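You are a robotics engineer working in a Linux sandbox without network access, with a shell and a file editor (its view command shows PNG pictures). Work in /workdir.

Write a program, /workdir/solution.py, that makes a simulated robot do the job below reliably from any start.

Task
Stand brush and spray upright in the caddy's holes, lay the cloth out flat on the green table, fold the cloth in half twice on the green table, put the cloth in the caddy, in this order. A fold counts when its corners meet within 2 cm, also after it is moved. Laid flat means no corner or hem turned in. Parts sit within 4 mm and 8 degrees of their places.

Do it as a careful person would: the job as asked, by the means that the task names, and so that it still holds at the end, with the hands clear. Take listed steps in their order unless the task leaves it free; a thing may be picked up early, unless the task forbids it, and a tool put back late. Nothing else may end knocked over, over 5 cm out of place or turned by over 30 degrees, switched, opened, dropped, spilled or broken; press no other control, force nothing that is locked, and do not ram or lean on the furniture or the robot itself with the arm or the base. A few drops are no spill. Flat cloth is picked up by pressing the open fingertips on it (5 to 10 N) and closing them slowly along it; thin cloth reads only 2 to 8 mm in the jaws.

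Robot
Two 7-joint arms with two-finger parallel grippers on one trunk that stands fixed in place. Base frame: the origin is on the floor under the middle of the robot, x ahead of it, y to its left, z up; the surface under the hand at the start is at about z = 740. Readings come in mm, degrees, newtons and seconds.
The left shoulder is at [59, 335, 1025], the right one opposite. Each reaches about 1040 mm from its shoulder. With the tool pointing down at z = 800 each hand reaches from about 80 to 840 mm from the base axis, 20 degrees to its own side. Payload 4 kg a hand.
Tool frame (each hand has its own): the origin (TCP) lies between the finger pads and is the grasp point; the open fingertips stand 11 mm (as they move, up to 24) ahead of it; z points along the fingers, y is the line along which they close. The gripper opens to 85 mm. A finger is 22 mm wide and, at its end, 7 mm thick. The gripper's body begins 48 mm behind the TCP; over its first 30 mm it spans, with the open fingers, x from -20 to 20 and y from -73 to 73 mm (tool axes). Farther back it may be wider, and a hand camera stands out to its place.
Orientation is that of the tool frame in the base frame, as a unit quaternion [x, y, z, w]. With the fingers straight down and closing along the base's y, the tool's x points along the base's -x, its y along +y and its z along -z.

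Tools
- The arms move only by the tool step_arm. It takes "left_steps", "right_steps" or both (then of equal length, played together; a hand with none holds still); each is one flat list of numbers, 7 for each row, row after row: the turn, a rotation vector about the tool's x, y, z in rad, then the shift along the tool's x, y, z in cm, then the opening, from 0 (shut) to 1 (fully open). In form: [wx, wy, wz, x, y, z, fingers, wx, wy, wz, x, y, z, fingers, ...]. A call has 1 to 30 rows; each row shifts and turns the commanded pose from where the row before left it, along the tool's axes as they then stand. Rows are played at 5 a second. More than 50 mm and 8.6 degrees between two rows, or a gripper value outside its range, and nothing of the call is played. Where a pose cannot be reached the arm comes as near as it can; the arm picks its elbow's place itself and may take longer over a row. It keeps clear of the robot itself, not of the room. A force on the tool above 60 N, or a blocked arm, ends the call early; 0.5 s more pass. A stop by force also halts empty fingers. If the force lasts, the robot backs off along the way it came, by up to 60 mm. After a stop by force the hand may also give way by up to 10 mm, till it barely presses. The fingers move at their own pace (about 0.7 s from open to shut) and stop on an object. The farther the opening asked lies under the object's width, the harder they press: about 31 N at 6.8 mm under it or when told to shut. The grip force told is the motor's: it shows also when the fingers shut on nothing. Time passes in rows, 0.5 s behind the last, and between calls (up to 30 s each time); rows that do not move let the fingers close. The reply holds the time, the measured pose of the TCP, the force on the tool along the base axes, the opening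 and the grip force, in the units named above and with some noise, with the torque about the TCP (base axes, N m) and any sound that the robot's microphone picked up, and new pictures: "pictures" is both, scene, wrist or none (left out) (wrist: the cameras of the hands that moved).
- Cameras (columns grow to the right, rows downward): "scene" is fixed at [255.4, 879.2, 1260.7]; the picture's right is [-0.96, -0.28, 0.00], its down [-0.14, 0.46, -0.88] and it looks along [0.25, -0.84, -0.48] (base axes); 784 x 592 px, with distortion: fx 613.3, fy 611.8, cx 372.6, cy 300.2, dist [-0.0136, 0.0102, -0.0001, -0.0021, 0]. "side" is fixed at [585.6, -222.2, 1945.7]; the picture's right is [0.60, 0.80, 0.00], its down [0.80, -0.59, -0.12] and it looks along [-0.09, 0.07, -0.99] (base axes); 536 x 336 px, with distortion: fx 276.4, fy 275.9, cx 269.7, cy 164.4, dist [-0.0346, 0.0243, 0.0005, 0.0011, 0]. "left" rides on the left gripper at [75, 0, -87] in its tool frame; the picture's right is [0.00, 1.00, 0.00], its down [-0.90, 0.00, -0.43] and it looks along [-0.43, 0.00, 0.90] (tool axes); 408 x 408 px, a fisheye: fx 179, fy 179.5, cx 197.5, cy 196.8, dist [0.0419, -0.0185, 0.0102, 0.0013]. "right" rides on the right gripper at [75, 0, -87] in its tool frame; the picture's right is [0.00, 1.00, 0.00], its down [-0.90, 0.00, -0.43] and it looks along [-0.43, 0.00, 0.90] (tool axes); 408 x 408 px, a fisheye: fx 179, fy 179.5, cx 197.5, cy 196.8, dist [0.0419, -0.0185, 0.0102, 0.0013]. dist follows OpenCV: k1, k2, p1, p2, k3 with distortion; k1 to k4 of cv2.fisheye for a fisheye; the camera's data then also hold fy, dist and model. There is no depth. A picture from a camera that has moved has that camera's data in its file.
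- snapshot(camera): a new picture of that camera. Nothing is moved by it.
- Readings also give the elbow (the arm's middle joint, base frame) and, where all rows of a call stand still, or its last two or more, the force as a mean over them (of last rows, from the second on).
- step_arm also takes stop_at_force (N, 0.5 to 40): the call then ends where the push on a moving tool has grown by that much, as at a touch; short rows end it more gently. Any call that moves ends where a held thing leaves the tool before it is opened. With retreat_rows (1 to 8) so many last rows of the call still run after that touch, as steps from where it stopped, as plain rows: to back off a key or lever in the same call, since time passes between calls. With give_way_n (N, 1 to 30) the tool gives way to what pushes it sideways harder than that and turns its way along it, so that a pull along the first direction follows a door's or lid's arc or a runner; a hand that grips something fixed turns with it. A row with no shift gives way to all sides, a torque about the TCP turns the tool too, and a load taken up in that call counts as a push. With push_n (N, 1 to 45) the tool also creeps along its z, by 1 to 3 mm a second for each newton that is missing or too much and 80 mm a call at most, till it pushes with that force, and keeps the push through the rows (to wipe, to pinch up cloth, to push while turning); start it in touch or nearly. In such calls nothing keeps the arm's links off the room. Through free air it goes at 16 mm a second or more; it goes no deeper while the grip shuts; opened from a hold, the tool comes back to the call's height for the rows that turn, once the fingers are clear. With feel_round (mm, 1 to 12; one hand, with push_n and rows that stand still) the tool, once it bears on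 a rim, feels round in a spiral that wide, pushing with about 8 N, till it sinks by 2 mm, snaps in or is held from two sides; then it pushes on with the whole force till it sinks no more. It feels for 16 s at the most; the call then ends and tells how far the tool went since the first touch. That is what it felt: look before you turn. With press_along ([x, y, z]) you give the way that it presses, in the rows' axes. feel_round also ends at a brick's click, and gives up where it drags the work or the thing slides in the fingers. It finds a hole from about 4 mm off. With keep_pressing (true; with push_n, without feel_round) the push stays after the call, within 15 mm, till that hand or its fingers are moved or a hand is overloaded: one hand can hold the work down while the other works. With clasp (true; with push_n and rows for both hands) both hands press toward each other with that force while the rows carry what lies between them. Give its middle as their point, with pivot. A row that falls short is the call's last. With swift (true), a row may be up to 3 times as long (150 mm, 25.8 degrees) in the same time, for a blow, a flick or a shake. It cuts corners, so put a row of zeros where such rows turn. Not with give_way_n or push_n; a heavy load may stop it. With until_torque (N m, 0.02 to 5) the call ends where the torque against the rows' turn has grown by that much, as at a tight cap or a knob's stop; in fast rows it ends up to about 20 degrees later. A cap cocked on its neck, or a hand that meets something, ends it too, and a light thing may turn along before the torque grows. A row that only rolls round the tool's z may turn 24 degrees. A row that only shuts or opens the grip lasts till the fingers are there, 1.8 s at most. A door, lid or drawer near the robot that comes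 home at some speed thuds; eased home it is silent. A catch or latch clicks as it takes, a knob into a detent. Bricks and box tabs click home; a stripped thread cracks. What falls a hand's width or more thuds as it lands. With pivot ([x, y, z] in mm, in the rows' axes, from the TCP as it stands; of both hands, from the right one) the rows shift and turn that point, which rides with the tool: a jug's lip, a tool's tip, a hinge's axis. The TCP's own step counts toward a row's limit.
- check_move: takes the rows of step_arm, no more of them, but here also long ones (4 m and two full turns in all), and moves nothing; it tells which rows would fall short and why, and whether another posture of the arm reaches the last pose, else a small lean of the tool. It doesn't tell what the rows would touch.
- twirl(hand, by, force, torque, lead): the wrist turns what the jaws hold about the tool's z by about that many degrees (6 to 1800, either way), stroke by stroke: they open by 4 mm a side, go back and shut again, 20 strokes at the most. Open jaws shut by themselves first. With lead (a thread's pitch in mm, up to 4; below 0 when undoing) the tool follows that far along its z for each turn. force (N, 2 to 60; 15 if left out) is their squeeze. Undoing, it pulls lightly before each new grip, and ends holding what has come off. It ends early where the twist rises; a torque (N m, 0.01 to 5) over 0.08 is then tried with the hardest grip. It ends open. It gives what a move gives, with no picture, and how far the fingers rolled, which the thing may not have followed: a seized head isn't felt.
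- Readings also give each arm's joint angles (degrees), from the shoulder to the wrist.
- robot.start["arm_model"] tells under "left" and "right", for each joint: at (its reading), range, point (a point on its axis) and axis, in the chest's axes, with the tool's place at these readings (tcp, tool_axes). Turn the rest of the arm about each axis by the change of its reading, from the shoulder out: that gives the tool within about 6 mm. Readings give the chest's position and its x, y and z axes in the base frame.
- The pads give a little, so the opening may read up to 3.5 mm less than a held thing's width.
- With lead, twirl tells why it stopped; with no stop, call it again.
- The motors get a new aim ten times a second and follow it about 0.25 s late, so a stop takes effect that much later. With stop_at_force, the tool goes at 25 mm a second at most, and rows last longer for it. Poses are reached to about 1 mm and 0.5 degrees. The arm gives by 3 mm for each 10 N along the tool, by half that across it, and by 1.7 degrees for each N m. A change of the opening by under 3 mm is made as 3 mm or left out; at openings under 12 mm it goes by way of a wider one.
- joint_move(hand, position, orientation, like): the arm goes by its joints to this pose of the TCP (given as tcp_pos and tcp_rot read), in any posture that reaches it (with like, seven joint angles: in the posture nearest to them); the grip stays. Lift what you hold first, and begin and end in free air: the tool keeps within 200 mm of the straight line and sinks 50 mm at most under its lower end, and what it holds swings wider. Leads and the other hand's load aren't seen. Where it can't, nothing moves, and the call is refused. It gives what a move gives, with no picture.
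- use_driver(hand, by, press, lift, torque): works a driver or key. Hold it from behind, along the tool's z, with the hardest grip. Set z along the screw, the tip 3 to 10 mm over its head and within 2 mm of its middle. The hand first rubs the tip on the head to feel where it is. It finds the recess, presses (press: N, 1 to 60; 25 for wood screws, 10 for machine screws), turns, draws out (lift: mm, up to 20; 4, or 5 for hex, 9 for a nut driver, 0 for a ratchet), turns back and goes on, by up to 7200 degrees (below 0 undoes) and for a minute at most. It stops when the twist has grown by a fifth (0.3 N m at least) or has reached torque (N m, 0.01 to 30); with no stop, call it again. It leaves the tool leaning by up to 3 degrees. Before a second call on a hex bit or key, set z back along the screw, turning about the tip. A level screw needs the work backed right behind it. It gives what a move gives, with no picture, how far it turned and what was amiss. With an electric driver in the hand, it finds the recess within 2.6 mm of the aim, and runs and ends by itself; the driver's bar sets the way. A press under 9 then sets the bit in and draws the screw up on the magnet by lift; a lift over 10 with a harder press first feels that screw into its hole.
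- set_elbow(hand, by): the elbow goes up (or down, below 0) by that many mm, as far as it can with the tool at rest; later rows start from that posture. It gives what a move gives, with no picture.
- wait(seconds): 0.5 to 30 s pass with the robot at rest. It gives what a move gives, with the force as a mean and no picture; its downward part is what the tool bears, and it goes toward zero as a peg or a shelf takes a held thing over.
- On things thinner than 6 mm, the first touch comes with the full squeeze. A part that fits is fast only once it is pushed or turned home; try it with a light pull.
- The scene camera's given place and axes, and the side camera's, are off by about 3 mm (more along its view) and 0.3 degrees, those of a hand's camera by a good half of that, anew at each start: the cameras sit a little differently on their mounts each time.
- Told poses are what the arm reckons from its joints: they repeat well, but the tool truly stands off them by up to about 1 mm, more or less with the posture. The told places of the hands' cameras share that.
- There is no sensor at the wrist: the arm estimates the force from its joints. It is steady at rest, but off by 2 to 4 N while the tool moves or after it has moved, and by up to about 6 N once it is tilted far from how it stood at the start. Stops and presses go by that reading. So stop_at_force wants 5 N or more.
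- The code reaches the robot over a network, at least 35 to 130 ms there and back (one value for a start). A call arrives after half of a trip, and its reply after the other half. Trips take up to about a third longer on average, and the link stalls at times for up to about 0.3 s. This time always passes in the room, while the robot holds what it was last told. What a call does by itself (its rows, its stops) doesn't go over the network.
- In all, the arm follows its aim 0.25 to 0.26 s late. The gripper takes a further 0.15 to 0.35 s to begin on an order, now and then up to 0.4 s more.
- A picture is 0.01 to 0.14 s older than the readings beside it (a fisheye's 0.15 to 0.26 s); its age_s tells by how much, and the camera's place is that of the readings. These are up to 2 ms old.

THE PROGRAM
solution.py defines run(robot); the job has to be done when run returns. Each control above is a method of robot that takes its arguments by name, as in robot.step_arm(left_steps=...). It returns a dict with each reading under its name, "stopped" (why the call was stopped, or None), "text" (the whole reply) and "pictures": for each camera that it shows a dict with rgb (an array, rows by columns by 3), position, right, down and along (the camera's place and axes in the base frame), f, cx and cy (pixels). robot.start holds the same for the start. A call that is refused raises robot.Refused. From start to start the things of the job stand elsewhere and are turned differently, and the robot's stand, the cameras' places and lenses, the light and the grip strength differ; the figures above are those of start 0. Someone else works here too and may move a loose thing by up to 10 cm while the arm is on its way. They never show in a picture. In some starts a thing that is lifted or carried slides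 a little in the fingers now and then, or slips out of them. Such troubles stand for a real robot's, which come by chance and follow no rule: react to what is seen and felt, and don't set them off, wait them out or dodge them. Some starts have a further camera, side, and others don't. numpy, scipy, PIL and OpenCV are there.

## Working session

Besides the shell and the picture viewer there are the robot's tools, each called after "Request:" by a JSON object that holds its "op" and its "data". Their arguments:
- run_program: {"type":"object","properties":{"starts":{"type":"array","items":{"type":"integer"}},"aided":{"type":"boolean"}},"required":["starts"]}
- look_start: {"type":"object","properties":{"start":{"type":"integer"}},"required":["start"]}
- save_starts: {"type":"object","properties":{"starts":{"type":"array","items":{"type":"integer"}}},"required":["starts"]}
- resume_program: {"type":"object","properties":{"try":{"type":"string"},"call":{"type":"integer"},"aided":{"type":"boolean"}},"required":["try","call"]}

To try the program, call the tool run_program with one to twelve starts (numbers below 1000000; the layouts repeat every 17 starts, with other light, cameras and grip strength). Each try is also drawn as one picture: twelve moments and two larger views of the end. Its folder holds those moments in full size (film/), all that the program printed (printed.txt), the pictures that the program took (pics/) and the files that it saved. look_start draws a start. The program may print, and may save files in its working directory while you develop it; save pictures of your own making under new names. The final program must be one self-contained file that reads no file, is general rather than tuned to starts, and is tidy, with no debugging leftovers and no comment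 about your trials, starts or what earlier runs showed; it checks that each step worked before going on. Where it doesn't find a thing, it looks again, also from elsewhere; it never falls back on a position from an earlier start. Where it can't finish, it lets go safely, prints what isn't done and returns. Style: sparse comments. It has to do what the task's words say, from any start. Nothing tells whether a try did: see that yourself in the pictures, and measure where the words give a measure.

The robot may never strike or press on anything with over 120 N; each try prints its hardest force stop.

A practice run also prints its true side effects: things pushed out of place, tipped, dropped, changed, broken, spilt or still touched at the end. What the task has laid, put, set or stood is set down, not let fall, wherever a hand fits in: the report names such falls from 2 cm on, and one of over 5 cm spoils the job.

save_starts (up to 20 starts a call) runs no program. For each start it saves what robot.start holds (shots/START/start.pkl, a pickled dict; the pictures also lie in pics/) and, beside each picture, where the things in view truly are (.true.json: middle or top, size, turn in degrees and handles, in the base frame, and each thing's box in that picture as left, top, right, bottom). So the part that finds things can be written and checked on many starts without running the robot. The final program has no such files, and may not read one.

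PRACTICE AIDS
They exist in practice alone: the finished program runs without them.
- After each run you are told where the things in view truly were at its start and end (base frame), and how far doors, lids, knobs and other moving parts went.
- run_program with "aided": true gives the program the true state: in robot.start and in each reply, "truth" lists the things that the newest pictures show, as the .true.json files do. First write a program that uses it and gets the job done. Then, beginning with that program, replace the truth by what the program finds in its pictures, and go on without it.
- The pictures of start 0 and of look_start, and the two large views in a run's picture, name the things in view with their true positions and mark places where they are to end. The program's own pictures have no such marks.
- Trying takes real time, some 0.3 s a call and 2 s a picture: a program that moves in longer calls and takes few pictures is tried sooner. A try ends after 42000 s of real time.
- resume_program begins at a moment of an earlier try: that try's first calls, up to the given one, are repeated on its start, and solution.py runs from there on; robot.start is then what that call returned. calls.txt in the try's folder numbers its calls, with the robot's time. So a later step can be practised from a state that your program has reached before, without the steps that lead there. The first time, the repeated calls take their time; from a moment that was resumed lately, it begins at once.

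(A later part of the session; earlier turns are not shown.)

View /tmp/m0.png

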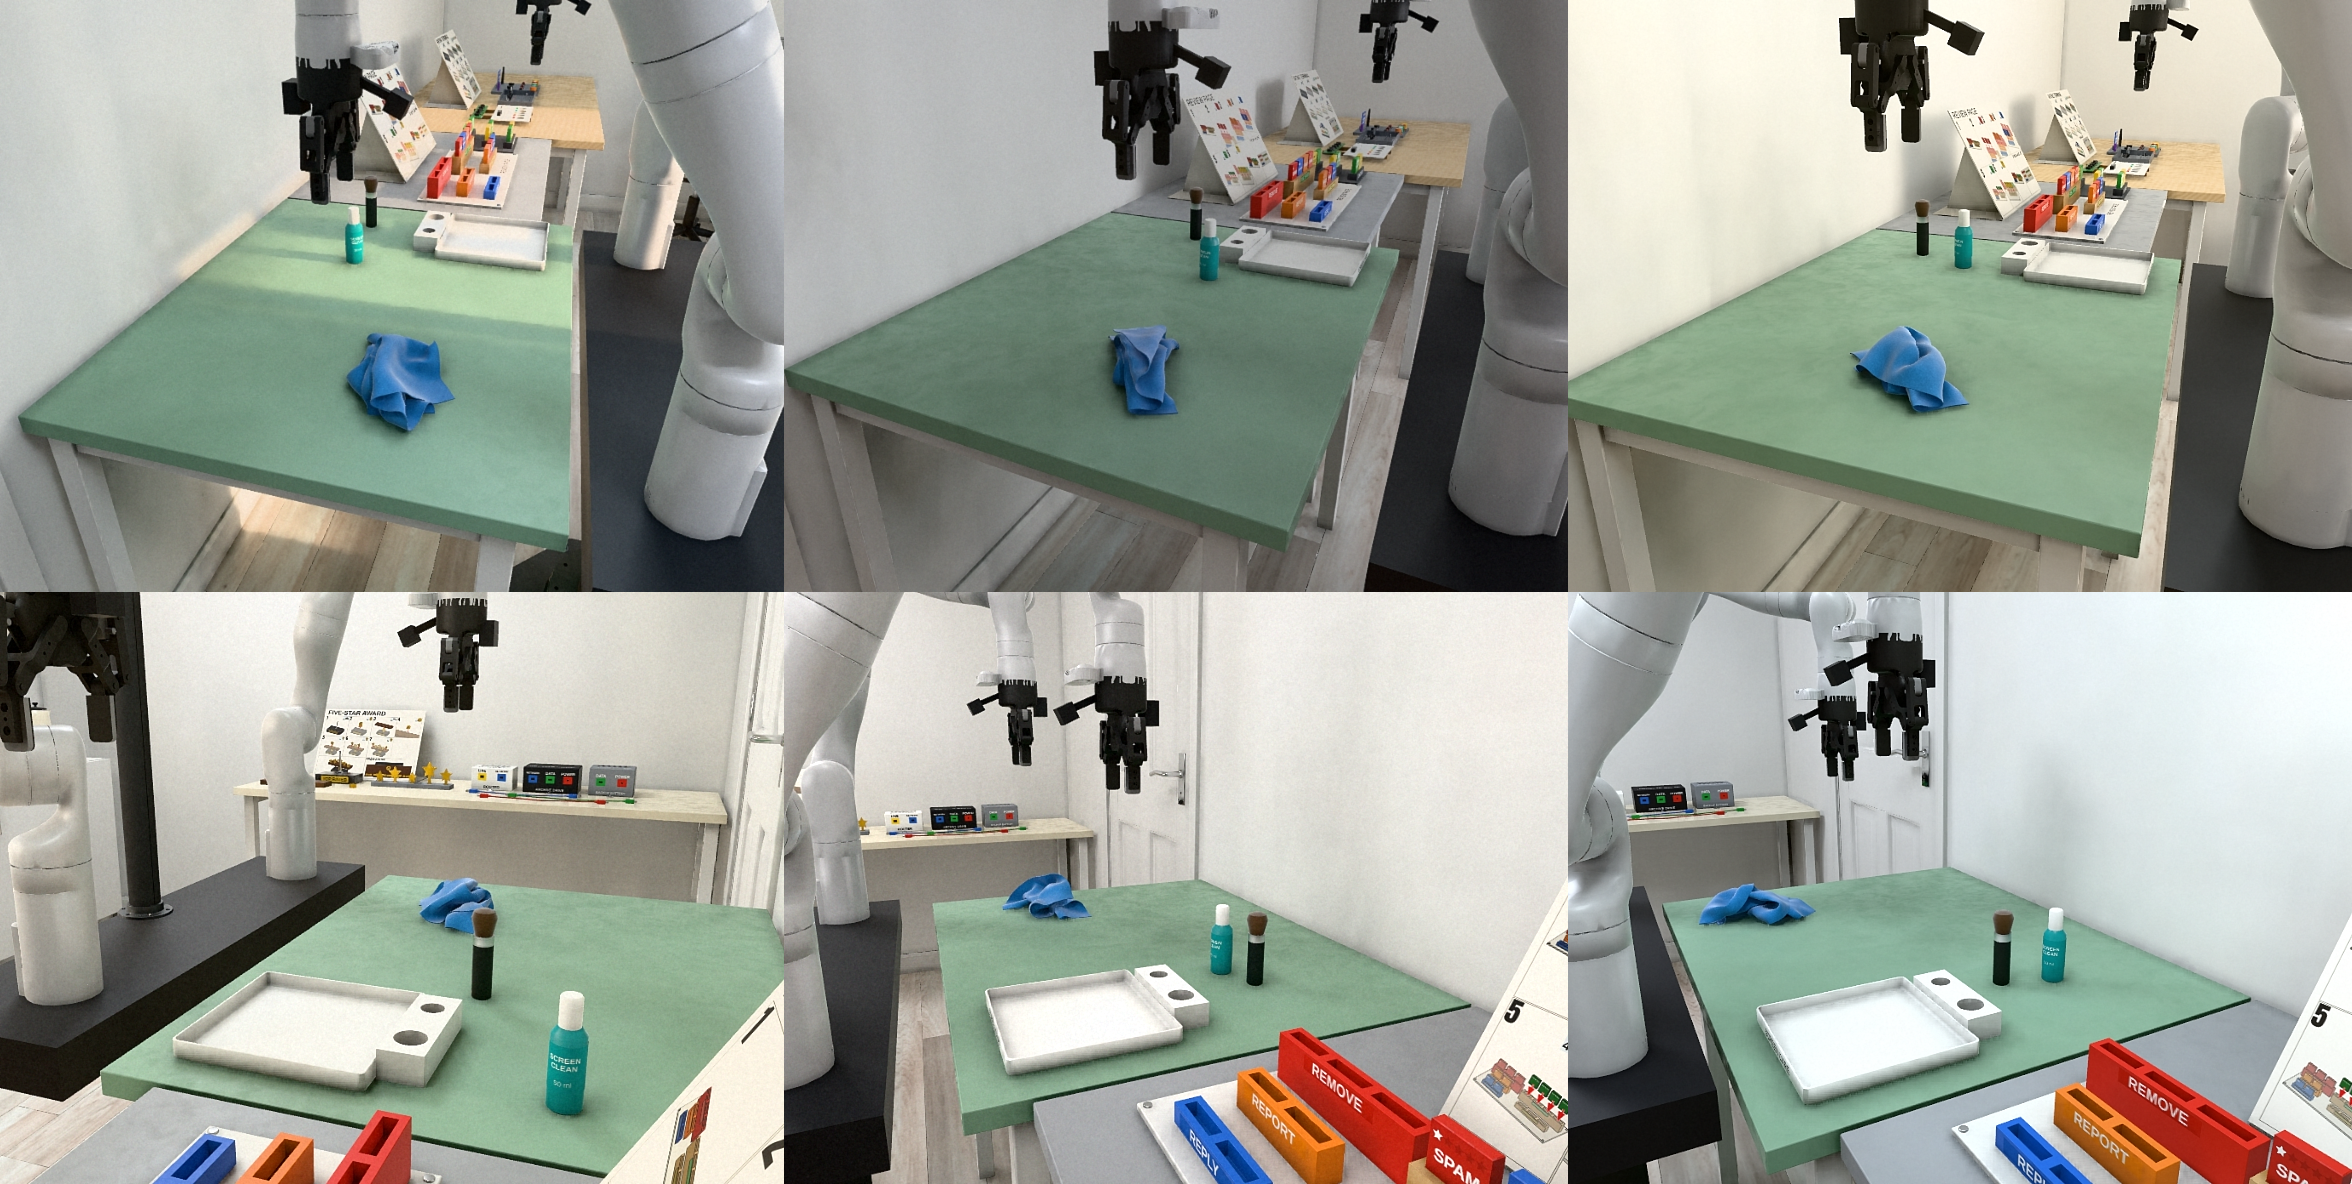

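View /tmp/m1.png

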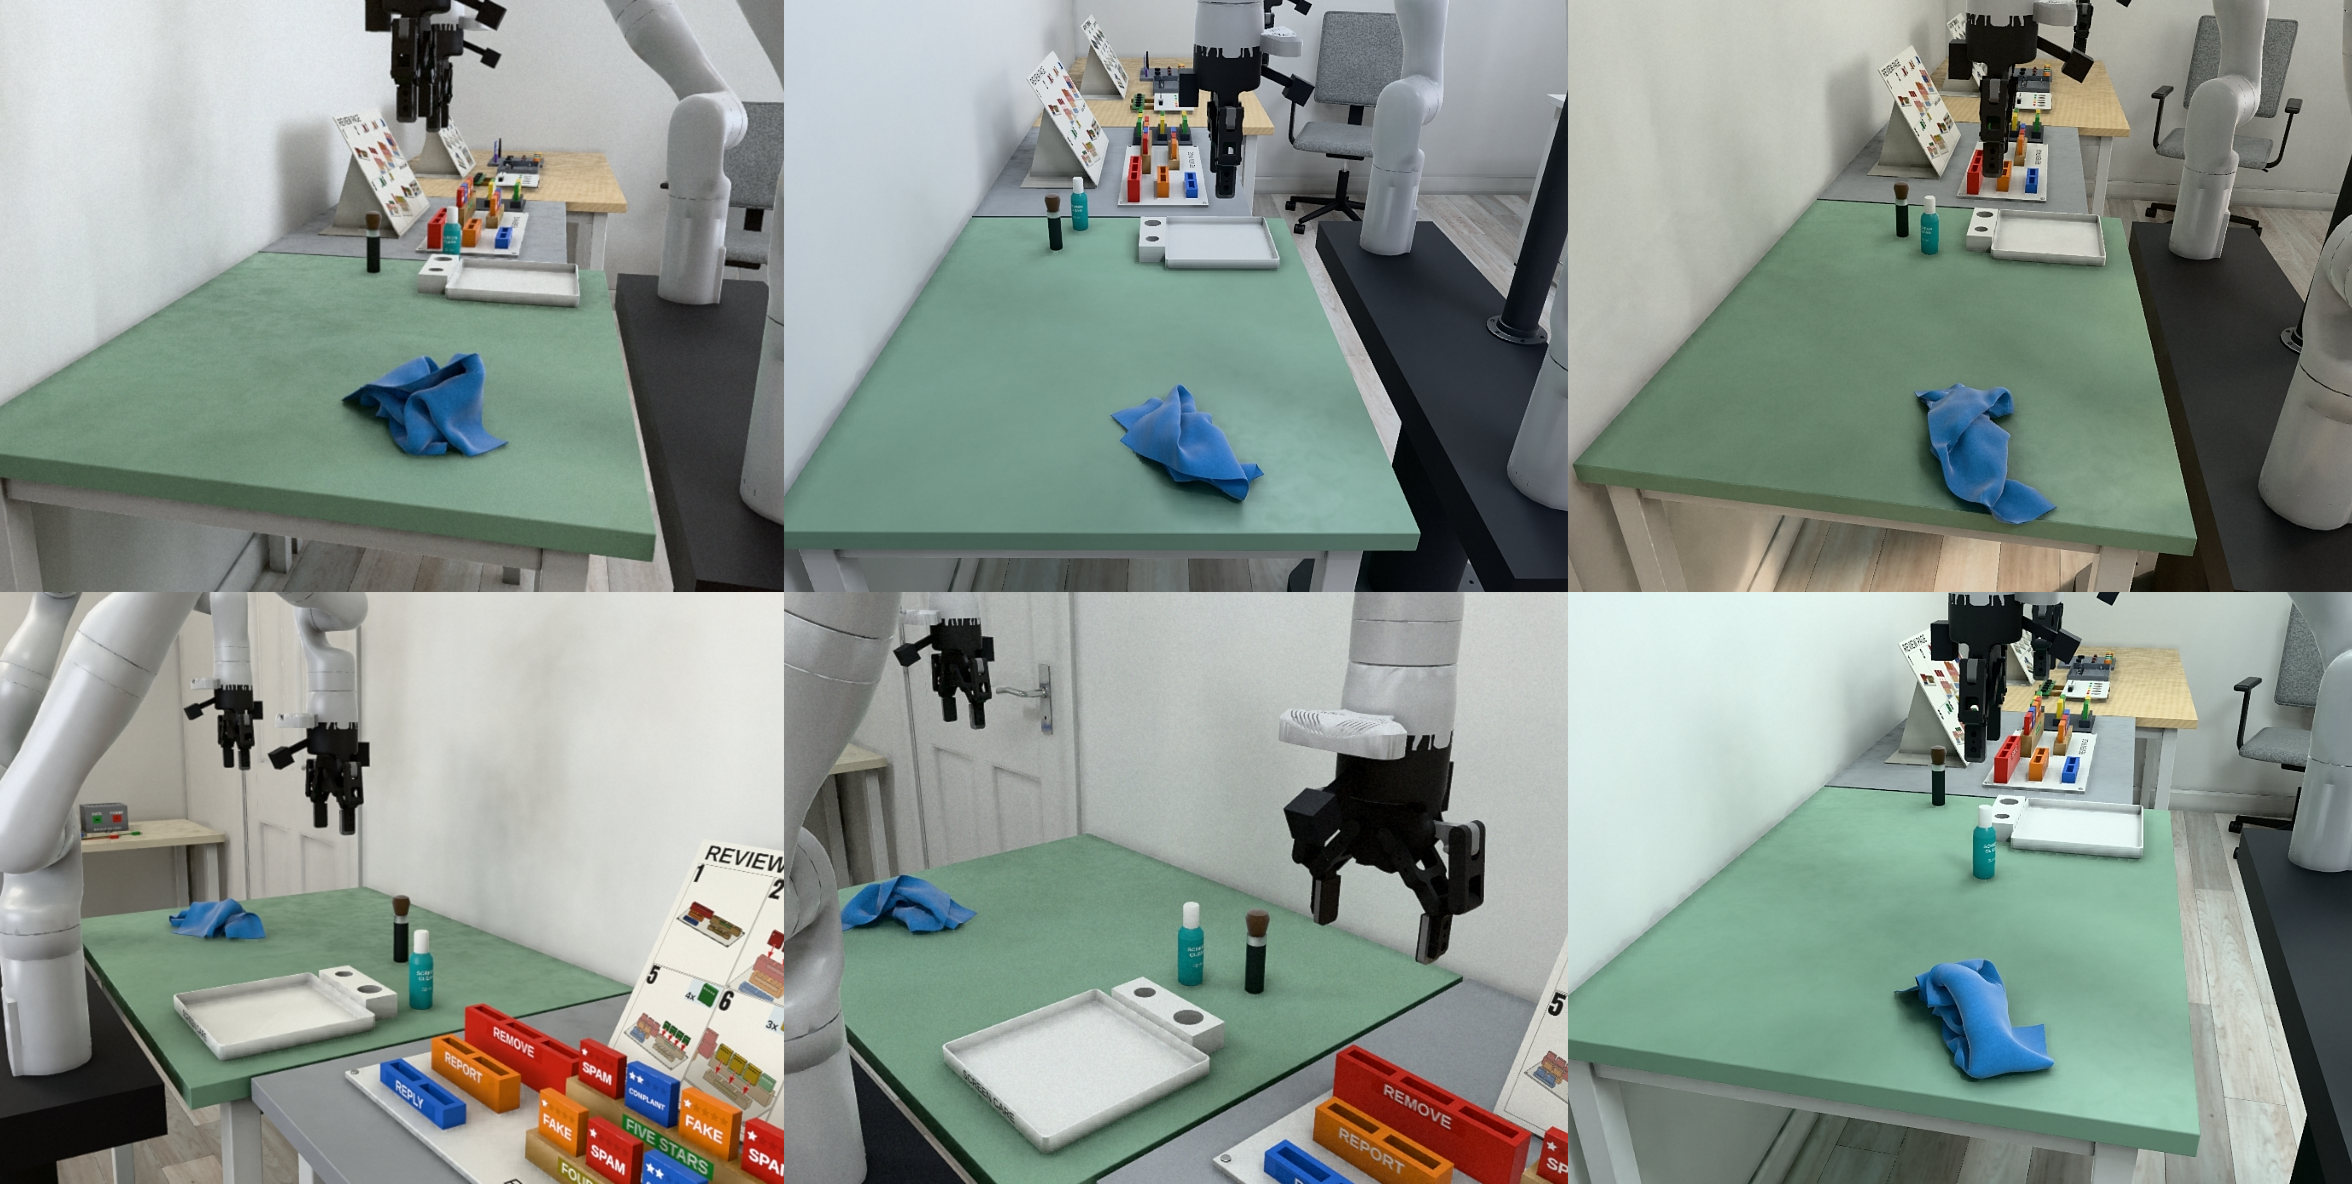

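View /tmp/m2.png

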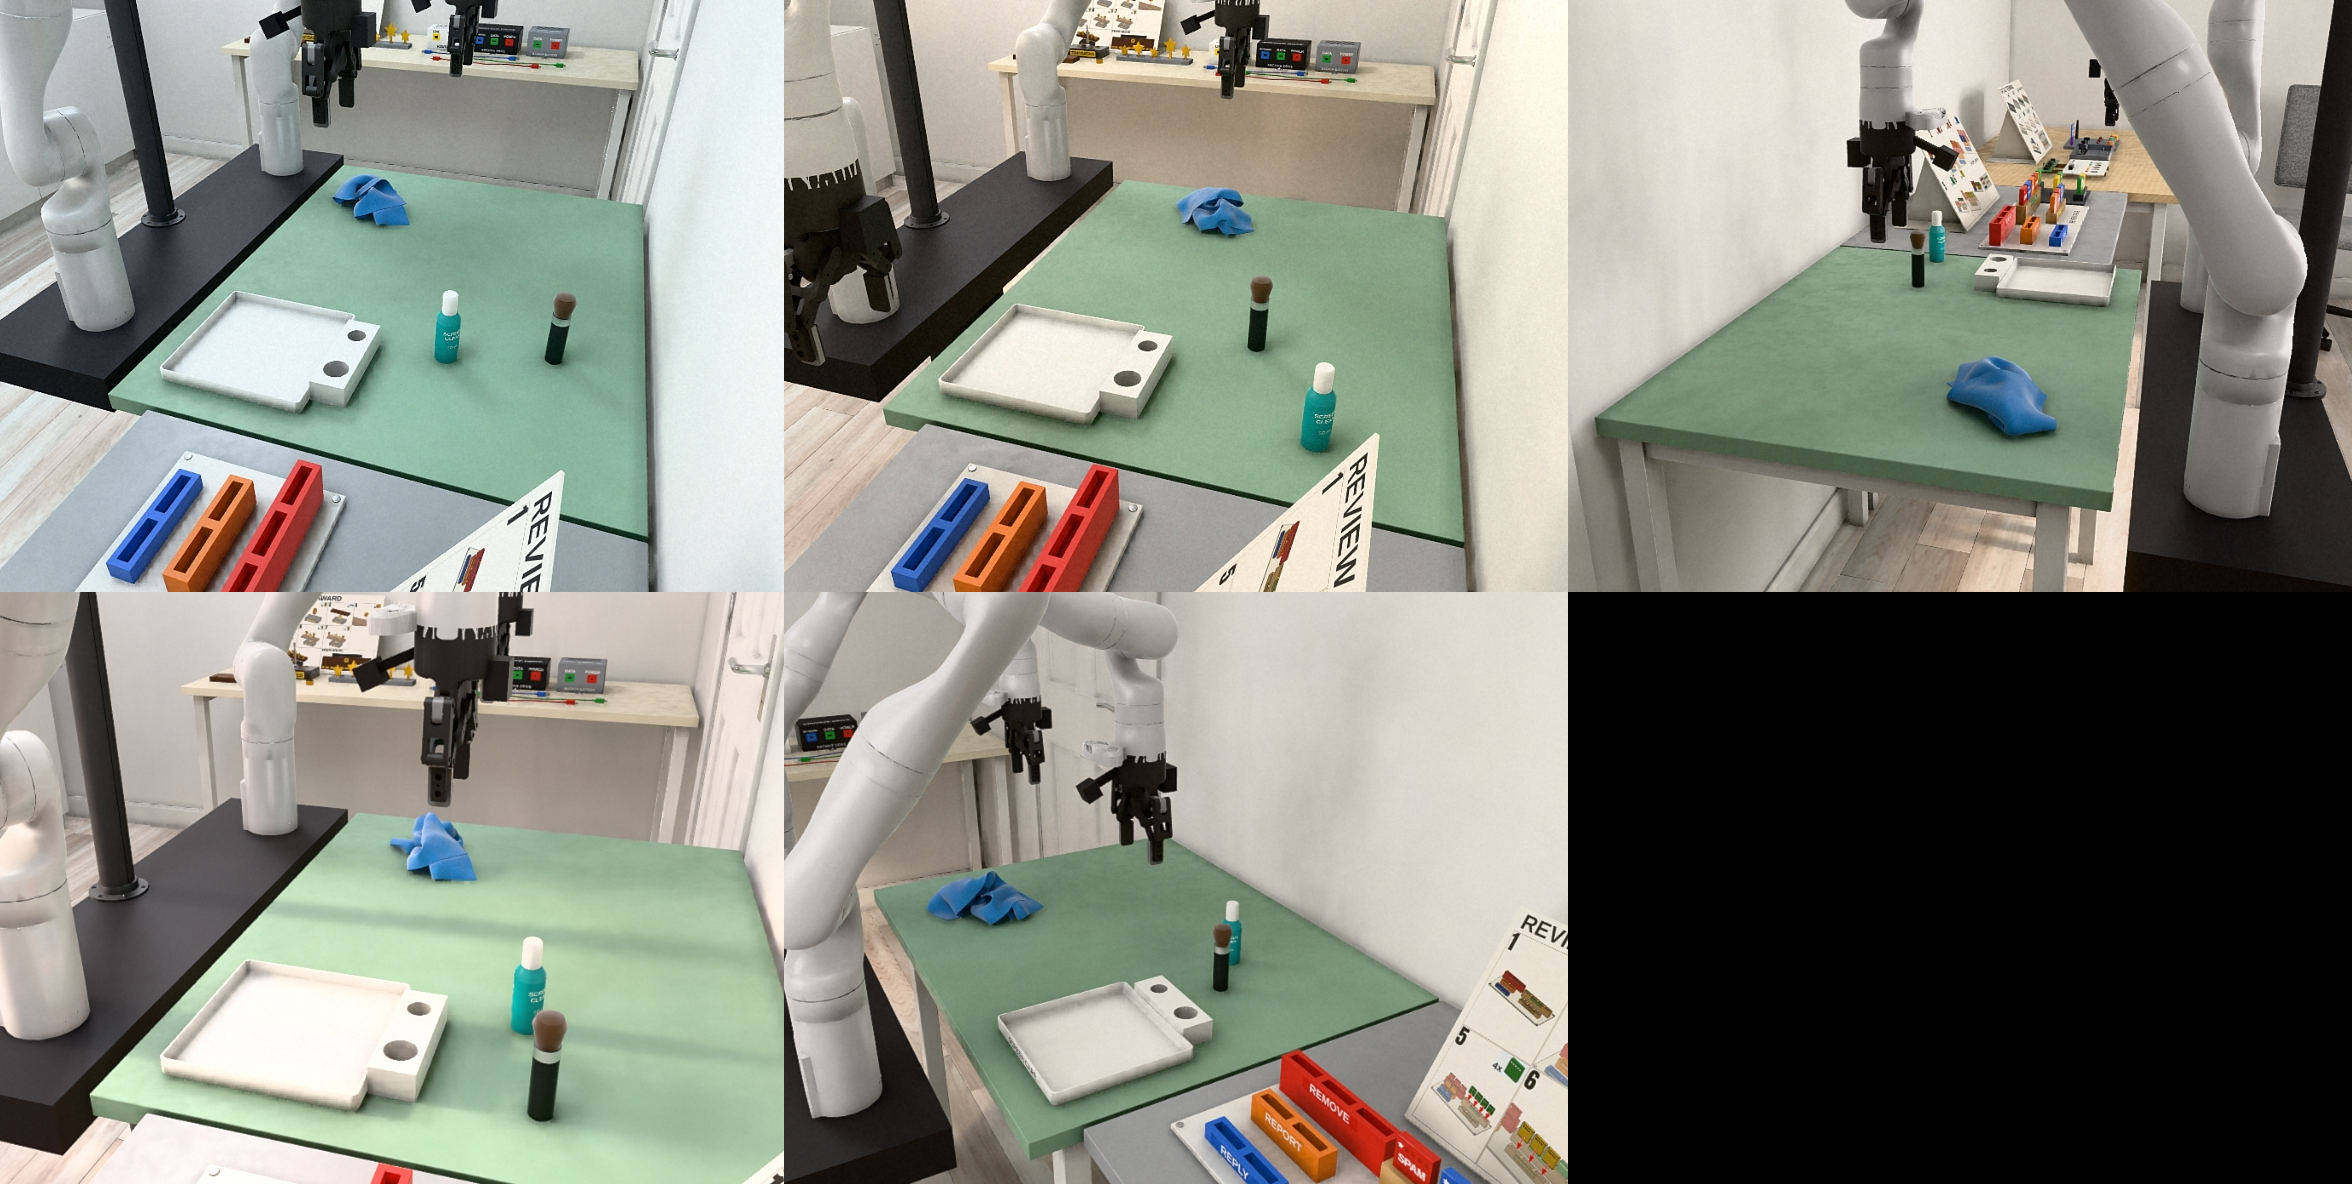

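```bash
cd /workdir; python3 -c "
from PIL import Image
W=Image.new('RGB',(400*6,400*3))
for s in range(17):
    im=Image.open(f'shots/{s}/pics/000_left.png').crop((100,20,300,220)).resize((400,400),Image.BICUBIC)
    W.paste(im,(400*(s%6),400*(s//6)))
W.save('/tmp/m0.png')
W=Image.new('RGB',(408*4,408*2))
for i,s in enumerate([4,5,6,9,11,12,15,16]):
    im=Image.open(f'shots/{s}/pics/000_right.png')
    W.paste(im,(408*(i%4),408*(i//4)))
W.save('/tmp/m1.png')
"
```

```text
(no output)
```

View /tmp/m0.png

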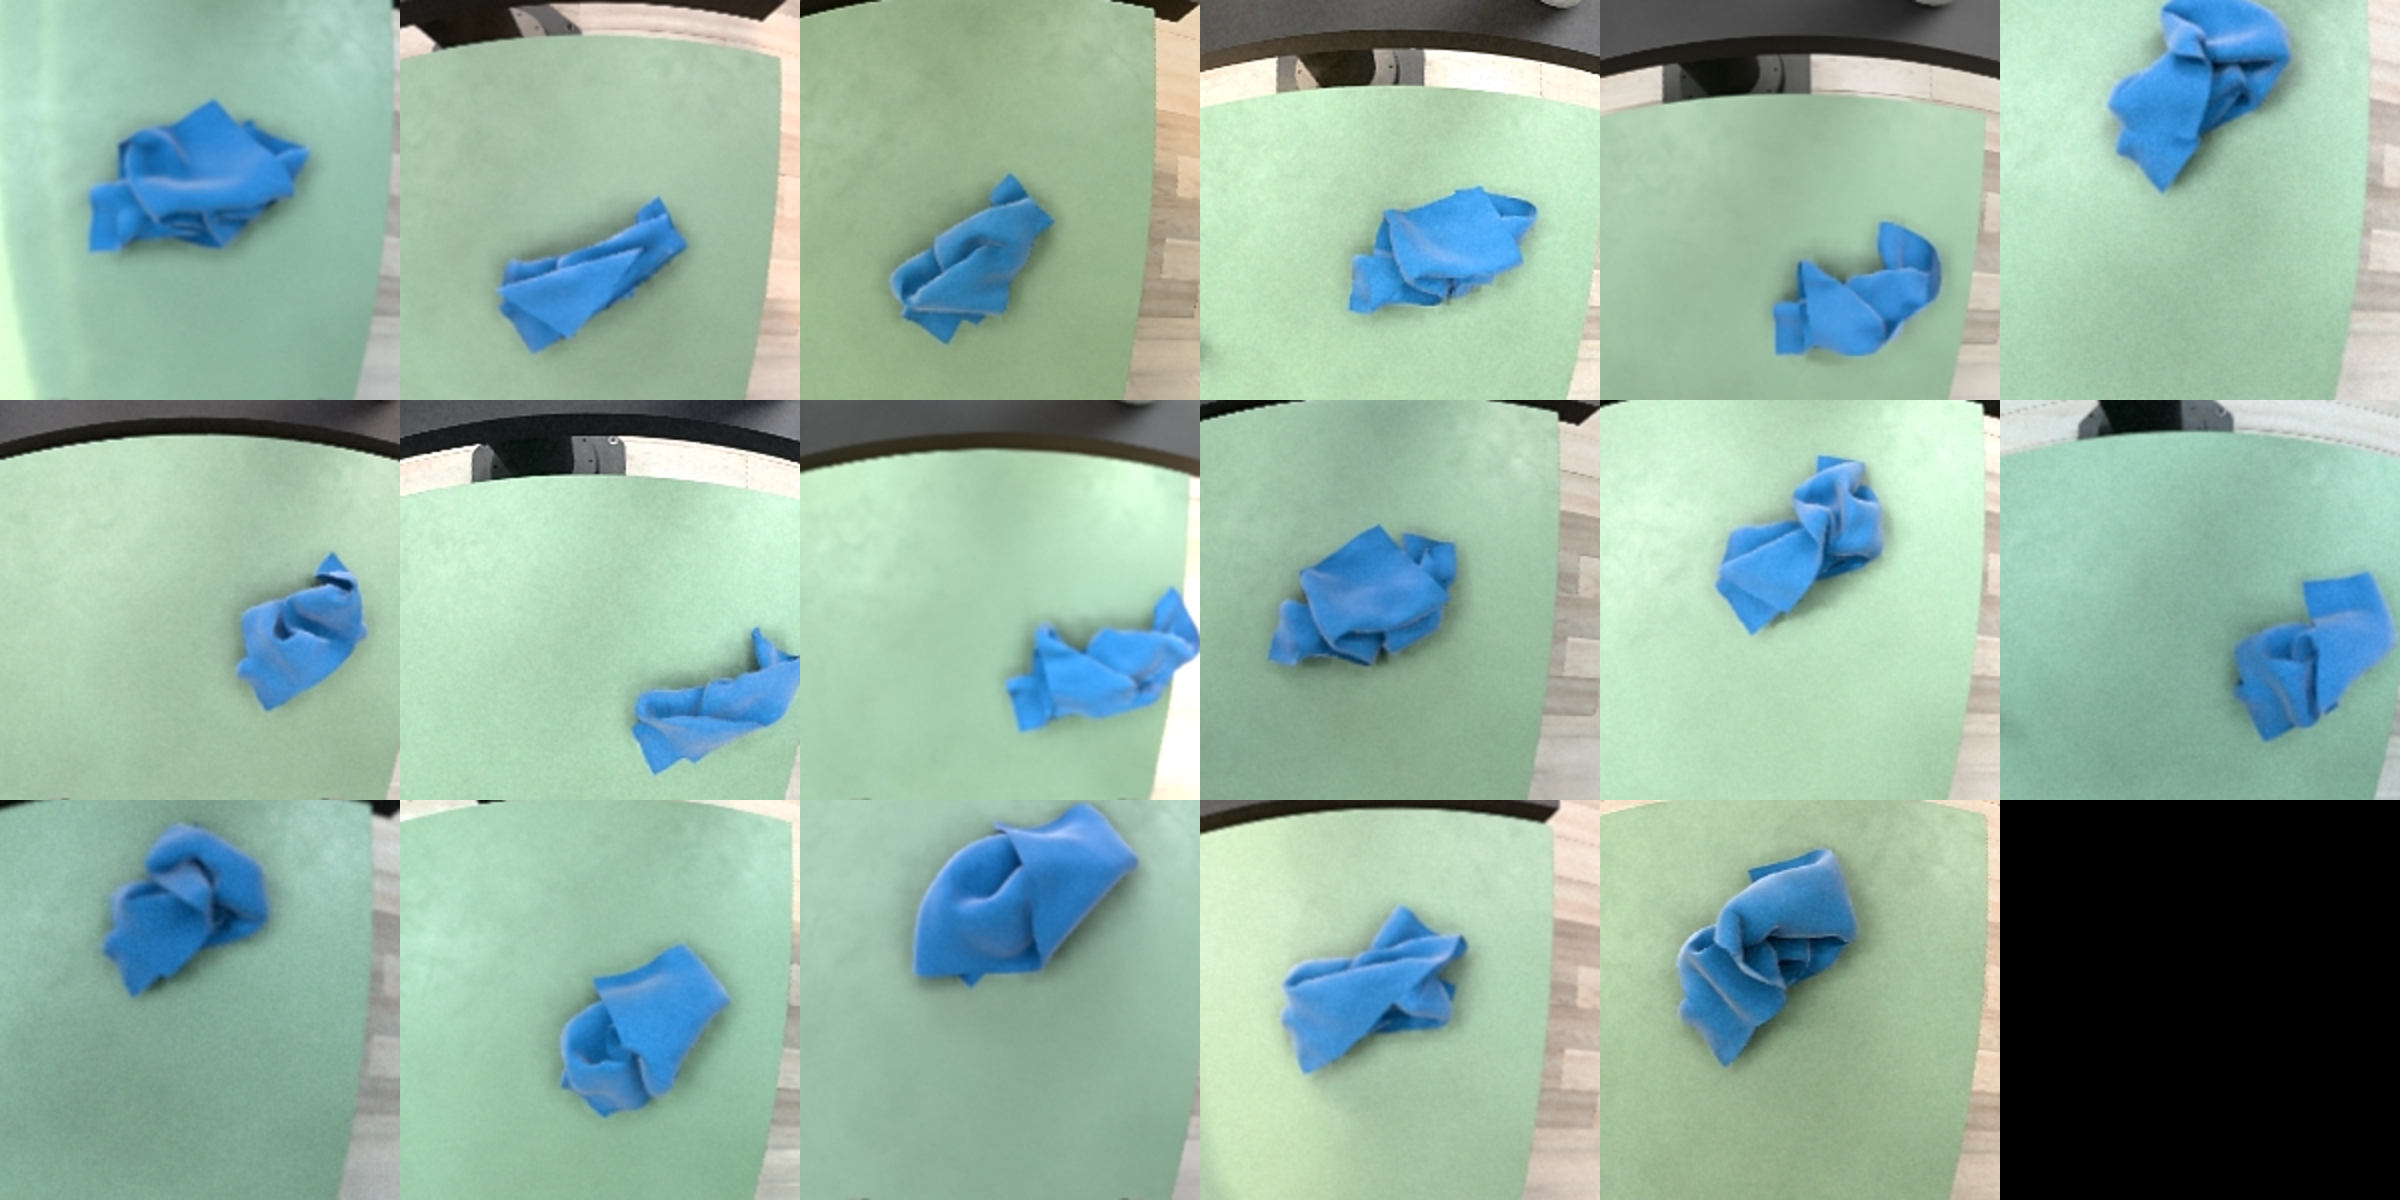

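View /tmp/m1.png

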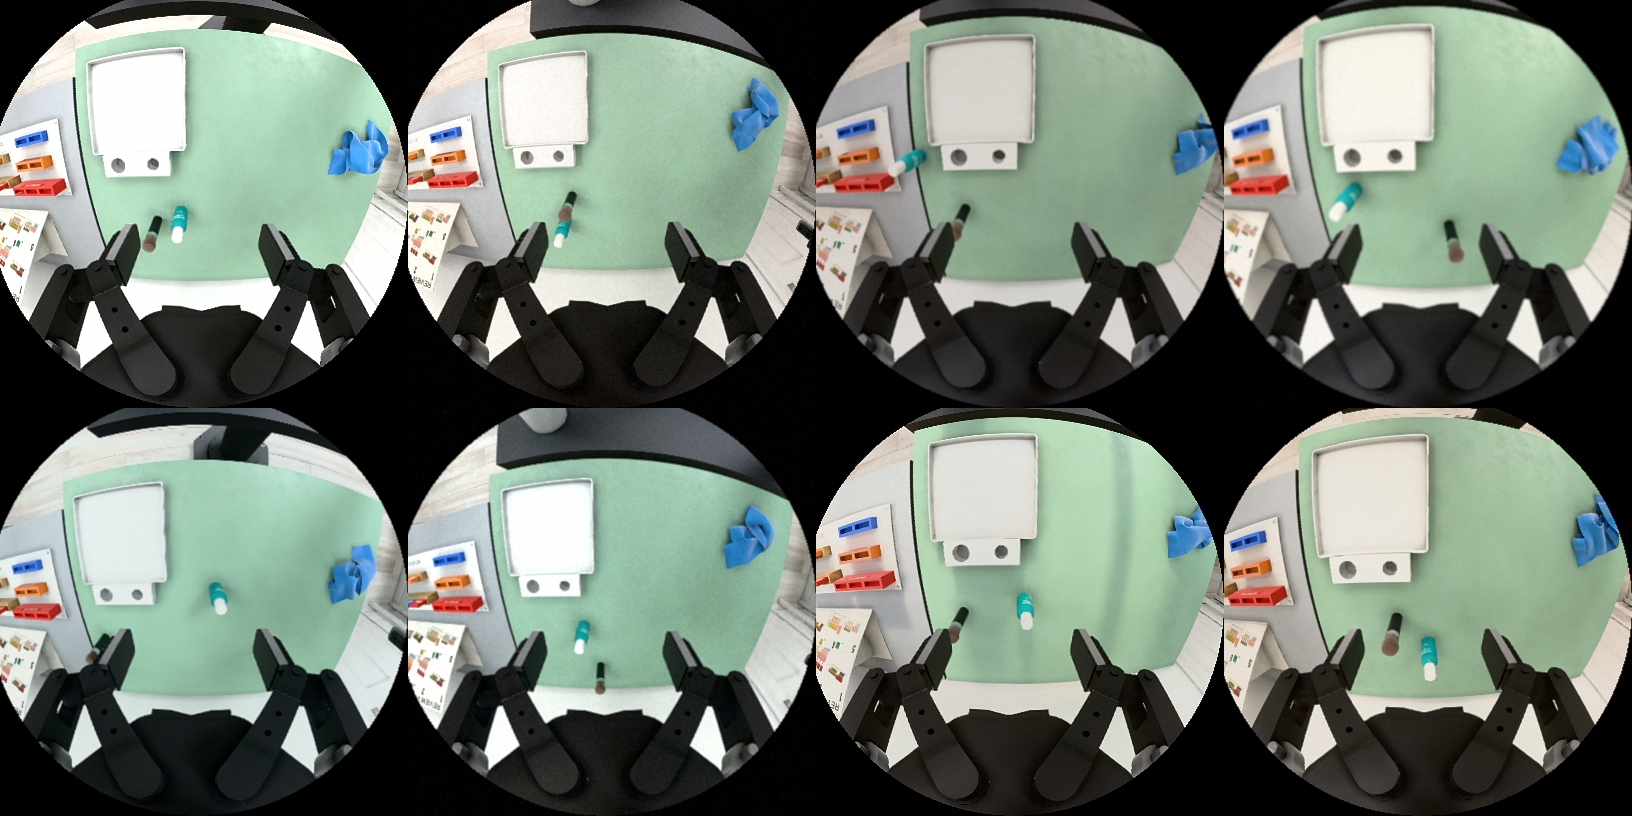

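```bash
mkdir -p /workdir/dev; cd /workdir; cat > dev/base.py <<'E'
import math
import numpy as np
import cv2
from scipy.spatial.transform import Rotation as Rot, Slerp

HANDS = ("left", "right")
UP = np.array([0.0, 0.0, 1.0])
R_DOWN = np.diag([-1.0, 1.0, -1.0])


def vec(*a):
    return np.array(a, float)


def unit(v):
    v = np.asarray(v, float)
    return v / (np.linalg.norm(v) + 1e-12)


def norm(v):
    return float(np.linalg.norm(v))


def rot(axis, deg):
    return Rot.from_rotvec(unit(axis) * math.radians(deg)).as_matrix()


def down(yaw=0.0, pitch=0.0, roll=0.0):
    return rot(UP, yaw) @ R_DOWN @ rot((0, 1, 0), pitch) @ rot((1, 0, 0), roll)


class Cam:
    def __init__(self, pic):
        self.rgb = np.ascontiguousarray(pic["rgb"])
        self.p = np.array(pic["position"], float)
        u, _, vt = np.linalg.svd(np.array([pic["right"], pic["down"], pic["along"]], float))
        self.R = u @ vt
        self.f = np.array([pic["f"], pic.get("fy", pic["f"])], float)
        self.c = np.array([pic["cx"], pic["cy"]], float)
        self.fish = pic.get("model") == "fisheye"
        self.k = np.zeros(5)
        k = np.ravel(pic.get("dist", []))
        self.k[:len(k)] = k
        self.h, self.w = self.rgb.shape[:2]

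    def _bend(self, t):
        k, s = self.k, t * t
        return t * (1 + s * (k[0] + s * (k[1] + s * (k[2] + s * k[3]))))

    def _warp(self, xy):
        k = self.k
        x, y = xy[..., 0], xy[..., 1]
        s = np.minimum(x * x + y * y, 3.0)
        g = 1 + s * (k[0] + s * (k[1] + s * k[4]))
        return np.stack([x * g + 2 * k[2] * x * y + k[3] * (s + 2 * x * x),
                         y * g + k[2] * (s + 2 * y * y) + 2 * k[3] * x * y], -1)

    def project(self, P):
        q = (np.asarray(P, float) - self.p) @ self.R.T
        if self.fish:
            r = np.hypot(q[..., 0], q[..., 1]) + 1e-9
            xy = q[..., :2] * (self._bend(np.minimum(np.arctan2(r, q[..., 2]), 1.6)) / r)[..., None]
        else:
            xy = self._warp(q[..., :2] / np.maximum(q[..., 2:], 1e-3))
        return xy * self.f + self.c

    def rays(self, uv):
        xy = (np.asarray(uv, float) - self.c) / self.f
        if self.fish:
            r = np.hypot(xy[..., 0], xy[..., 1]) + 1e-9
            grid = np.linspace(0, 1.7, 600)
            t = np.interp(r, self._bend(grid), grid)
            q = np.concatenate([xy * (np.sin(t) / r)[..., None], np.cos(t)[..., None]], -1)
        else:
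            g = xy.copy()
            for _ in range(6):
                g += xy - self._warp(g)
            q = np.concatenate([g, np.ones_like(g[..., :1])], -1)
            q /= np.linalg.norm(q, axis=-1, keepdims=True)
        return q @ self.R

    def on_plane(self, uv, z):
        d = self.rays(uv)
        return self.p + d * ((z - self.p[2]) / np.minimum(d[..., 2], -1e-3))[..., None]
E
cat > dev/dbg.py <<'E'


import time as _time, pickle as _pickle


def T(r, name):
    for t in (r.get("truth") or []):
        if t["name"] == name:
            return t


def brief(r, tag=""):
    print(tag, "t=%.1f" % r["time"], "stop=", r["stopped"], *[f"| {h[0]} p={r[h+'_tcp_pos']} F={r[h+'_force']} w={r[h+'_width']} g={r[h+'_grasp_force']}" for h in HANDS], flush=True)
E
cat > dev/t1.py <<'E'


def run(robot):
    import os
    print(os.getcwd(), os.listdir("."))
    print(dir(robot))
    print(robot.start.get("truth"))
    t0 = _time.time()
    r = robot.step_arm(right_steps=[0, 0, 0.1, 0, 4, 0, 1] * 5)
    print(r["text"], _time.time() - t0, r.keys())
    t0 = _time.time()
    r = robot.step_arm(right_steps=[0, 0, -0.1, 0, 0, 0, 1] * 5, pictures="wrist")
    print(r["text"], _time.time() - t0, r.get("truth"))
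    t0 = _time.time()
    r = robot.wait(seconds=5)
    print(r["text"], _time.time() - t0)
    t0 = _time.time()
    r = robot.snapshot(camera="left")
    print(r["text"], _time.time() - t0, r.keys())
    r = robot.check_move(left_steps=[0, 0, 0, -70, 0, 0, 1])
    print(r)
    t0 = _time.time()
    r = robot.step_arm(left_steps=[0, 0, 0, -1, 0, 2, 0] * 10, pictures="both")
    print(r["text"], _time.time() - t0)
    t0 = _time.time()
    r = robot.step_arm(left_steps=[0, 0, 0, 0, 0, 1, 0] * 10, stop_at_force=6, pictures="both")
    print(r["text"], _time.time() - t0)
    r = robot.step_arm(left_steps=[0, 0, 0, 0, 0, 0, 0] * 3)
    print(r["text"], _time.time() - t0)
    r = robot.step_arm(left_steps=[0, 0, 0, 0, 0, -1, 0] * 3)
    print(r["text"], _time.time() - t0)
E
cat dev/base.py dev/dbg.py dev/t1.py > solution.py
```

```text
(no output)
```

Request:
{"op": "run_program", "data": {"starts": [0], "aided": true}}

```text
start 0: the program ran to its end; ended at 19 s after 9 calls; force stops 0; side effects: none; picture: runs/002_start0/film.png
truly, at the start (base frame, mm): dusting brush middle [624.0, -362.0, 797.0], turned -32.0 degrees; screen spray middle [603.0, -174.0, 796.0], turned -44.0 degrees; cloth middle [433.0, 192.0, 757.0], its own corners [[493.0, 80.0, 741.0], [447.0, 157.0, 741.0], [358.0, 249.0, 741.0], [337.0, 211.0, 741.0]], 23% lying open; green table top [535.0, -40.0, 740.0], turned -90.0 degrees; caddy top [345.0, -330.0, 744.0], turned -90.0 degrees; spam tile middle [500.0, -798.0, 811.0], turned -90.0 degrees; fake review tile middle [425.0, -829.0, 789.0], turned -90.0 degrees; caddy middle [370.0, -330.0, 757.0], turned -90.0 degrees; complaint tile middle [500.0, -860.0, 811.0], turned -90.0 degrees; spam tile middle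 [425.0, -891.0, 789.0], turned -90.0 degrees
truly, at the end (base frame, mm): dusting brush middle [624.0, -362.0, 797.0], turned -32.0 degrees; screen spray middle [603.0, -174.0, 796.0], turned -44.0 degrees; cloth middle [433.0, 192.0, 757.0], its own corners [[493.0, 80.0, 741.0], [447.0, 157.0, 741.0], [358.0, 249.0, 741.0], [337.0, 211.0, 741.0]], 23% lying open; green table top [535.0, -40.0, 740.0], turned -90.0 degrees; caddy top [345.0, -330.0, 744.0], turned -90.0 degrees; caddy middle [370.0, -330.0, 757.0], turned -90.0 degrees
.1, 763.8]
left_tcp_rot: [-0.001, 1.0, -0.001, 0.0]
left_force: [-1.2, 1.2, 0.1]
left_torque: [0.01, -0.16, 0.14]
left_width: 0.0
left_grasp_force: 24.4
left_joint angles: [-3.9, 57.7, -34.8, 79.1, 36.3, 54.4, 140.3]
left_elbow: [412.0, 360.1, 1253.1]
right_tcp_pos: [348.8, -378.9, 1085.2]
right_tcp_rot: [0.002, 1.0, -0.001, 0.0]
right_force: [-2.7, 0.4, -1.3]
right_torque: [-0.01, -0.41, -0.11]
right_width: 85.2
right_grasp_force: 0.1
right_joint angles: [-106.3, -15.6, -75.3, 100.1, -15.0, 84.1, -147.1]
right_elbow: [84.0, -212.9, 1428.1]
left joints allow a turn about the tool's z of: [50.0, -360.0]
chest position: [0.0, -0.1, 1024.7]
chest axes: [[1.0, 0.0, 0.0], [0.0, 1.0, 0.0], [0.0, 0.0, 1.0]]
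stopped in row 7 (left hand): the force on the tool changed by as much as was asked; the commanded pose now lies on the row's line, as far along as the tool got 9.977598667144775
time: 17.8
left_tcp_pos: [608.5, 191.0, 763.8]
left_tcp_rot: [-0.001, 1.0, -0.001, 0.001]
left_force: [-0.7, 0.9, -0.9]
left_mean force: [-0.88, 0.91, -0.69]
left_torque: [-0.01, -0.17, 0.14]
left_width: 0.0
left_grasp_force: 24.1
left_joint angles: [-3.9, 57.7, -34.8, 79.1, 36.3, 54.3, 140.3]
left_elbow: [412.0, 360.1, 1253.1]
right_tcp_pos: [348.8, -378.9, 1085.2]
right_tcp_rot: [0.002, 1.0, -0.001, 0.0]
right_force: [-2.7, 0.5, -1.2]
right_mean force: [-2.69, 0.5, -1.25]
right_torque: [0.0, -0.41, -0.12]
right_width: 85.2
right_grasp_force: 0.0
right_joint angles: [-106.3, -15.6, -75.3, 100.1, -15.0, 84.1, -147.1]
right_elbow: [84.0, -212.9, 1428.1]
left joints allow a turn about the tool's z of: [50.0, -360.0]
chest position: [0.0, -0.1, 1024.7]
chest axes: [[1.0, 0.0, 0.0], [0.0, 1.0, 0.0], [0.0, 0.0, 1.0]] 12.92358946800232
time: 19.0
left_tcp_pos: [609.3, 190.8, 794.3]
left_tcp_rot: [-0.001, 1.0, -0.001, 0.002]
left_force: [2.9, 1.2, -1.3]
left_torque: [-0.08, 0.38, -0.07]
left_width: 0.0
left_grasp_force: 24.8
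left_joint angles: [-4.4, 55.2, -36.1, 78.2, 34.9, 57.6, 141.3]
left_elbow: [402.2, 363.1, 1268.1]
right_tcp_pos: [348.9, -378.9, 1085.2]
right_tcp_rot: [0.002, 1.0, -0.001, -0.001]
right_force: [-2.7, 0.5, -1.2]
right_torque: [0.0, -0.41, -0.12]
right_width: 85.2
right_grasp_force: 0.0
right_joint angles: [-106.3, -15.6, -75.3, 100.1, -15.0, 84.1, -147.1]
right_elbow: [84.0, -212.9, 1428.1]
left joints allow a turn about the tool's z of: [50.0, -360.0]
chest position: [0.0, -0.1, 1024.7]
chest axes: [[1.0, 0.0, 0.0], [0.0, 1.0, 0.0], [0.0, 0.0, 1.0]] 15.962284803390503
```

```bash
cd /workdir; ls
```

```text
dev
pics
runs
shots
show_truth.py
solution.py
start0
```

```bash
cd /workdir; ls -R runs | head -60; cat runs/002_start0/calls.txt; grep -v "^left_\|^right_\|^chest" runs/002_start0/printed.txt | cut -c1-900; grep "tcp_pos" runs/002_start0/printed.txt
```

```text
runs:
002_start0

runs/002_start0:
calls.txt
film
film.png
pics
printed.txt
solution.py

runs/002_start0/film:
00_0s.png
01_0s.png
02_10s.png
03_10s.png
04_10s.png
05_13s.png
06_13s.png
07_17s.png
08_17s.png
09_17s.png
10_19s.png
11_19s.png

runs/002_start0/pics:
000_left.json
000_left.png
000_right.json
000_right.png
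000_scene.json
000_scene.png
000_side.json
000_side.png
002_right.json
002_right.png
005_left.json
005_left.png
007_left.json
007_left.png
007_scene.json
007_scene.png
008_left.json
008_left.png
008_scene.json
008_scene.png
1 3.4 s step_arm
2 4.9 s step_arm
3 10.5 s wait
4 10.6 s snapshot
5 10.6 s check_move
6 13.2 s step_arm
7 16.6 s step_arm
8 17.8 s step_arm
9 19.0 s step_arm
/workdir/runs/002_start0 ['.link', 'solution.py', 'printed.txt', 'pics']
['Refused', '__class__', '__delattr__', '__dict__', '__dir__', '__doc__', '__eq__', '__firstlineno__', '__format__', '__ge__', '__getattr__', '__getattribute__', '__getstate__', '__gt__', '__hash__', '__init__', '__init_subclass__', '__le__', '__lt__', '__module__', '__ne__', '__new__', '__reduce__', '__reduce_ex__', '__repr__', '__setattr__', '__sizeof__', '__static_attributes__', '__str__', '__subclasshook__', '__weakref__', '_answer', '_n', 'start']
[{'name': 'dusting brush', 'centre': [624.0, -362.0, 797.0], 'size': [32.0, 32.0, 115.0], 'yaw': -32.0, 'tilt': 0, 'foot_top_z': [740.0, 855.0]}, {'name': 'screen spray', 'centre': [603.0, -174.0, 796.0], 'size': [34.0, 34.0, 112.0], 'yaw': -44.0, 'tilt': 0, 'foot_top_z': [740.0, 852.0]}, {'name': 'cloth', 'centre': [433.0, 192.0, 757.0], 'corners': [[383.0, 301.0, 750.0], [383.0, 120.0, 763.0], [493.0, 80.0, 741.0], [436.0, 285.0, 768.0]], 'top_z': 796.0, 'own_corners': [[493.0, 80.0, 741.0], [447.0, 157.0, 741.0], [358.0, 249.0, 741.0], [337.0, 211.0, 741.0]], 'lies_open': 0.23}, {'name': 'green table', 'top': [535.0, -40.0, 740.0], 'size': [880.0, 690.0], 'yaw': -90.0}, {'name': 'caddy', 'top': [345.0, -330.0, 744.0], 'size': [206.0, 206.0], 'yaw': -90.0}, {'name': 'spam tile', 'centre': [500.0, -798.0, 811.0], 'size': [50.0, 12.0, 58.0], 'yaw': -90.0, 'tilt': 0, 'foot_top_z':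 [782.0,
time: 3.4
right joints allow a turn about the tool's z of: [50.0, -360.0]
time: 4.9
right joints allow a turn about the tool's z of: [80.0, -340.0]
time: 10.5
taken 1.8858988285064697 dict_keys(['stopped', 'text', 'taken', 'truth', 'pictures'])
{'stopped': None, 'text': 'left hand would fall short: row 1 (row 1: joint 4 at its end (1 is at the shoulder); short by 495.0 mm and 0.0 degrees; no clear posture reaches the last pose from here)', 'left hand would fall short': 'row 1 (row 1: joint 4 at its end (1 is at the shoulder); short by 495.0 mm and 0.0 degrees; no clear posture reaches the last pose from here)', 'truth': [{'name': 'dusting brush', 'centre': [624.0, -362.0, 797.0], 'size': [32.0, 32.0, 115.0], 'yaw': -32.0, 'tilt': 0, 'foot_top_z': [740.0, 855.0]}, {'name': 'screen spray', 'centre': [603.0, -174.0, 796.0], 'size': [34.0, 34.0, 112.0], 'yaw': -44.0, 'tilt': 0, 'foot_top_z': [740.0, 852.0]}, {'name': 'cloth', 'centre': [433.0, 192.0, 757.0], 'corners': [[383.0, 301.0, 750.0], [383.0, 120.0, 763.0], [493.0, 80.0, 741.0], [436.0, 285.0, 768.0]], 'top_z': 796.0, 'own_corners': [[493.0, 80.0, 741.0], [447.0, 157.0, 741
time: 13.2
left joints allow a turn about the tool's z of: [50.0, -360.0]
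time: 16.6
left joints allow a turn about the tool's z of: [50.0, -360.0]
stopped in row 7 (left hand): the force on the tool changed by as much as was asked; the commanded pose now lies on the row's line, as far along as the tool got 9.977598667144775
time: 17.8
left joints allow a turn about the tool's z of: [50.0, -360.0]
time: 19.0
left joints allow a turn about the tool's z of: [50.0, -360.0]
left_tcp_pos: [508.8, 190.4, 1023.5]
right_tcp_pos: [349.1, -378.6, 1085.2]
chest axes: [[1.0, 0.0, 0.0], [0.0, 1.0, 0.0], [0.0, 0.0, 1.0]] 6.68707537651062 dict_keys(['stopped', 'text', 'time', 'left_tcp_pos', 'left_tcp_rot', 'left_force', 'left_torque', 'left_width', 'left_grasp_force', 'left_joint angles', 'left_elbow', 'right_tcp_pos', 'right_tcp_rot', 'right_force', 'right_torque', 'right_width', 'right_grasp_force', 'right_joint angles', 'right_elbow', "right joints allow a turn about the tool's z of", 'chest position', 'chest axes', 'truth', 'pictures'])
left_tcp_pos: [508.8, 190.5, 1023.5]
right_tcp_pos: [348.9, -378.8, 1085.2]
left_tcp_pos: [508.8, 190.5, 1023.5]
right_tcp_pos: [348.9, -378.8, 1085.2]
left_tcp_pos: [608.9, 190.5, 823.9]
right_tcp_pos: [348.8, -378.9, 1085.2]
left_tcp_pos: [608.2, 191.1, 763.8]
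right_tcp_pos: [348.8, -378.9, 1085.2]
left_tcp_pos: [608.5, 191.0, 763.8]
right_tcp_pos: [348.8, -378.9, 1085.2]
left_tcp_pos: [609.3, 190.8, 794.3]
right_tcp_pos: [348.9, -378.9, 1085.2]
```

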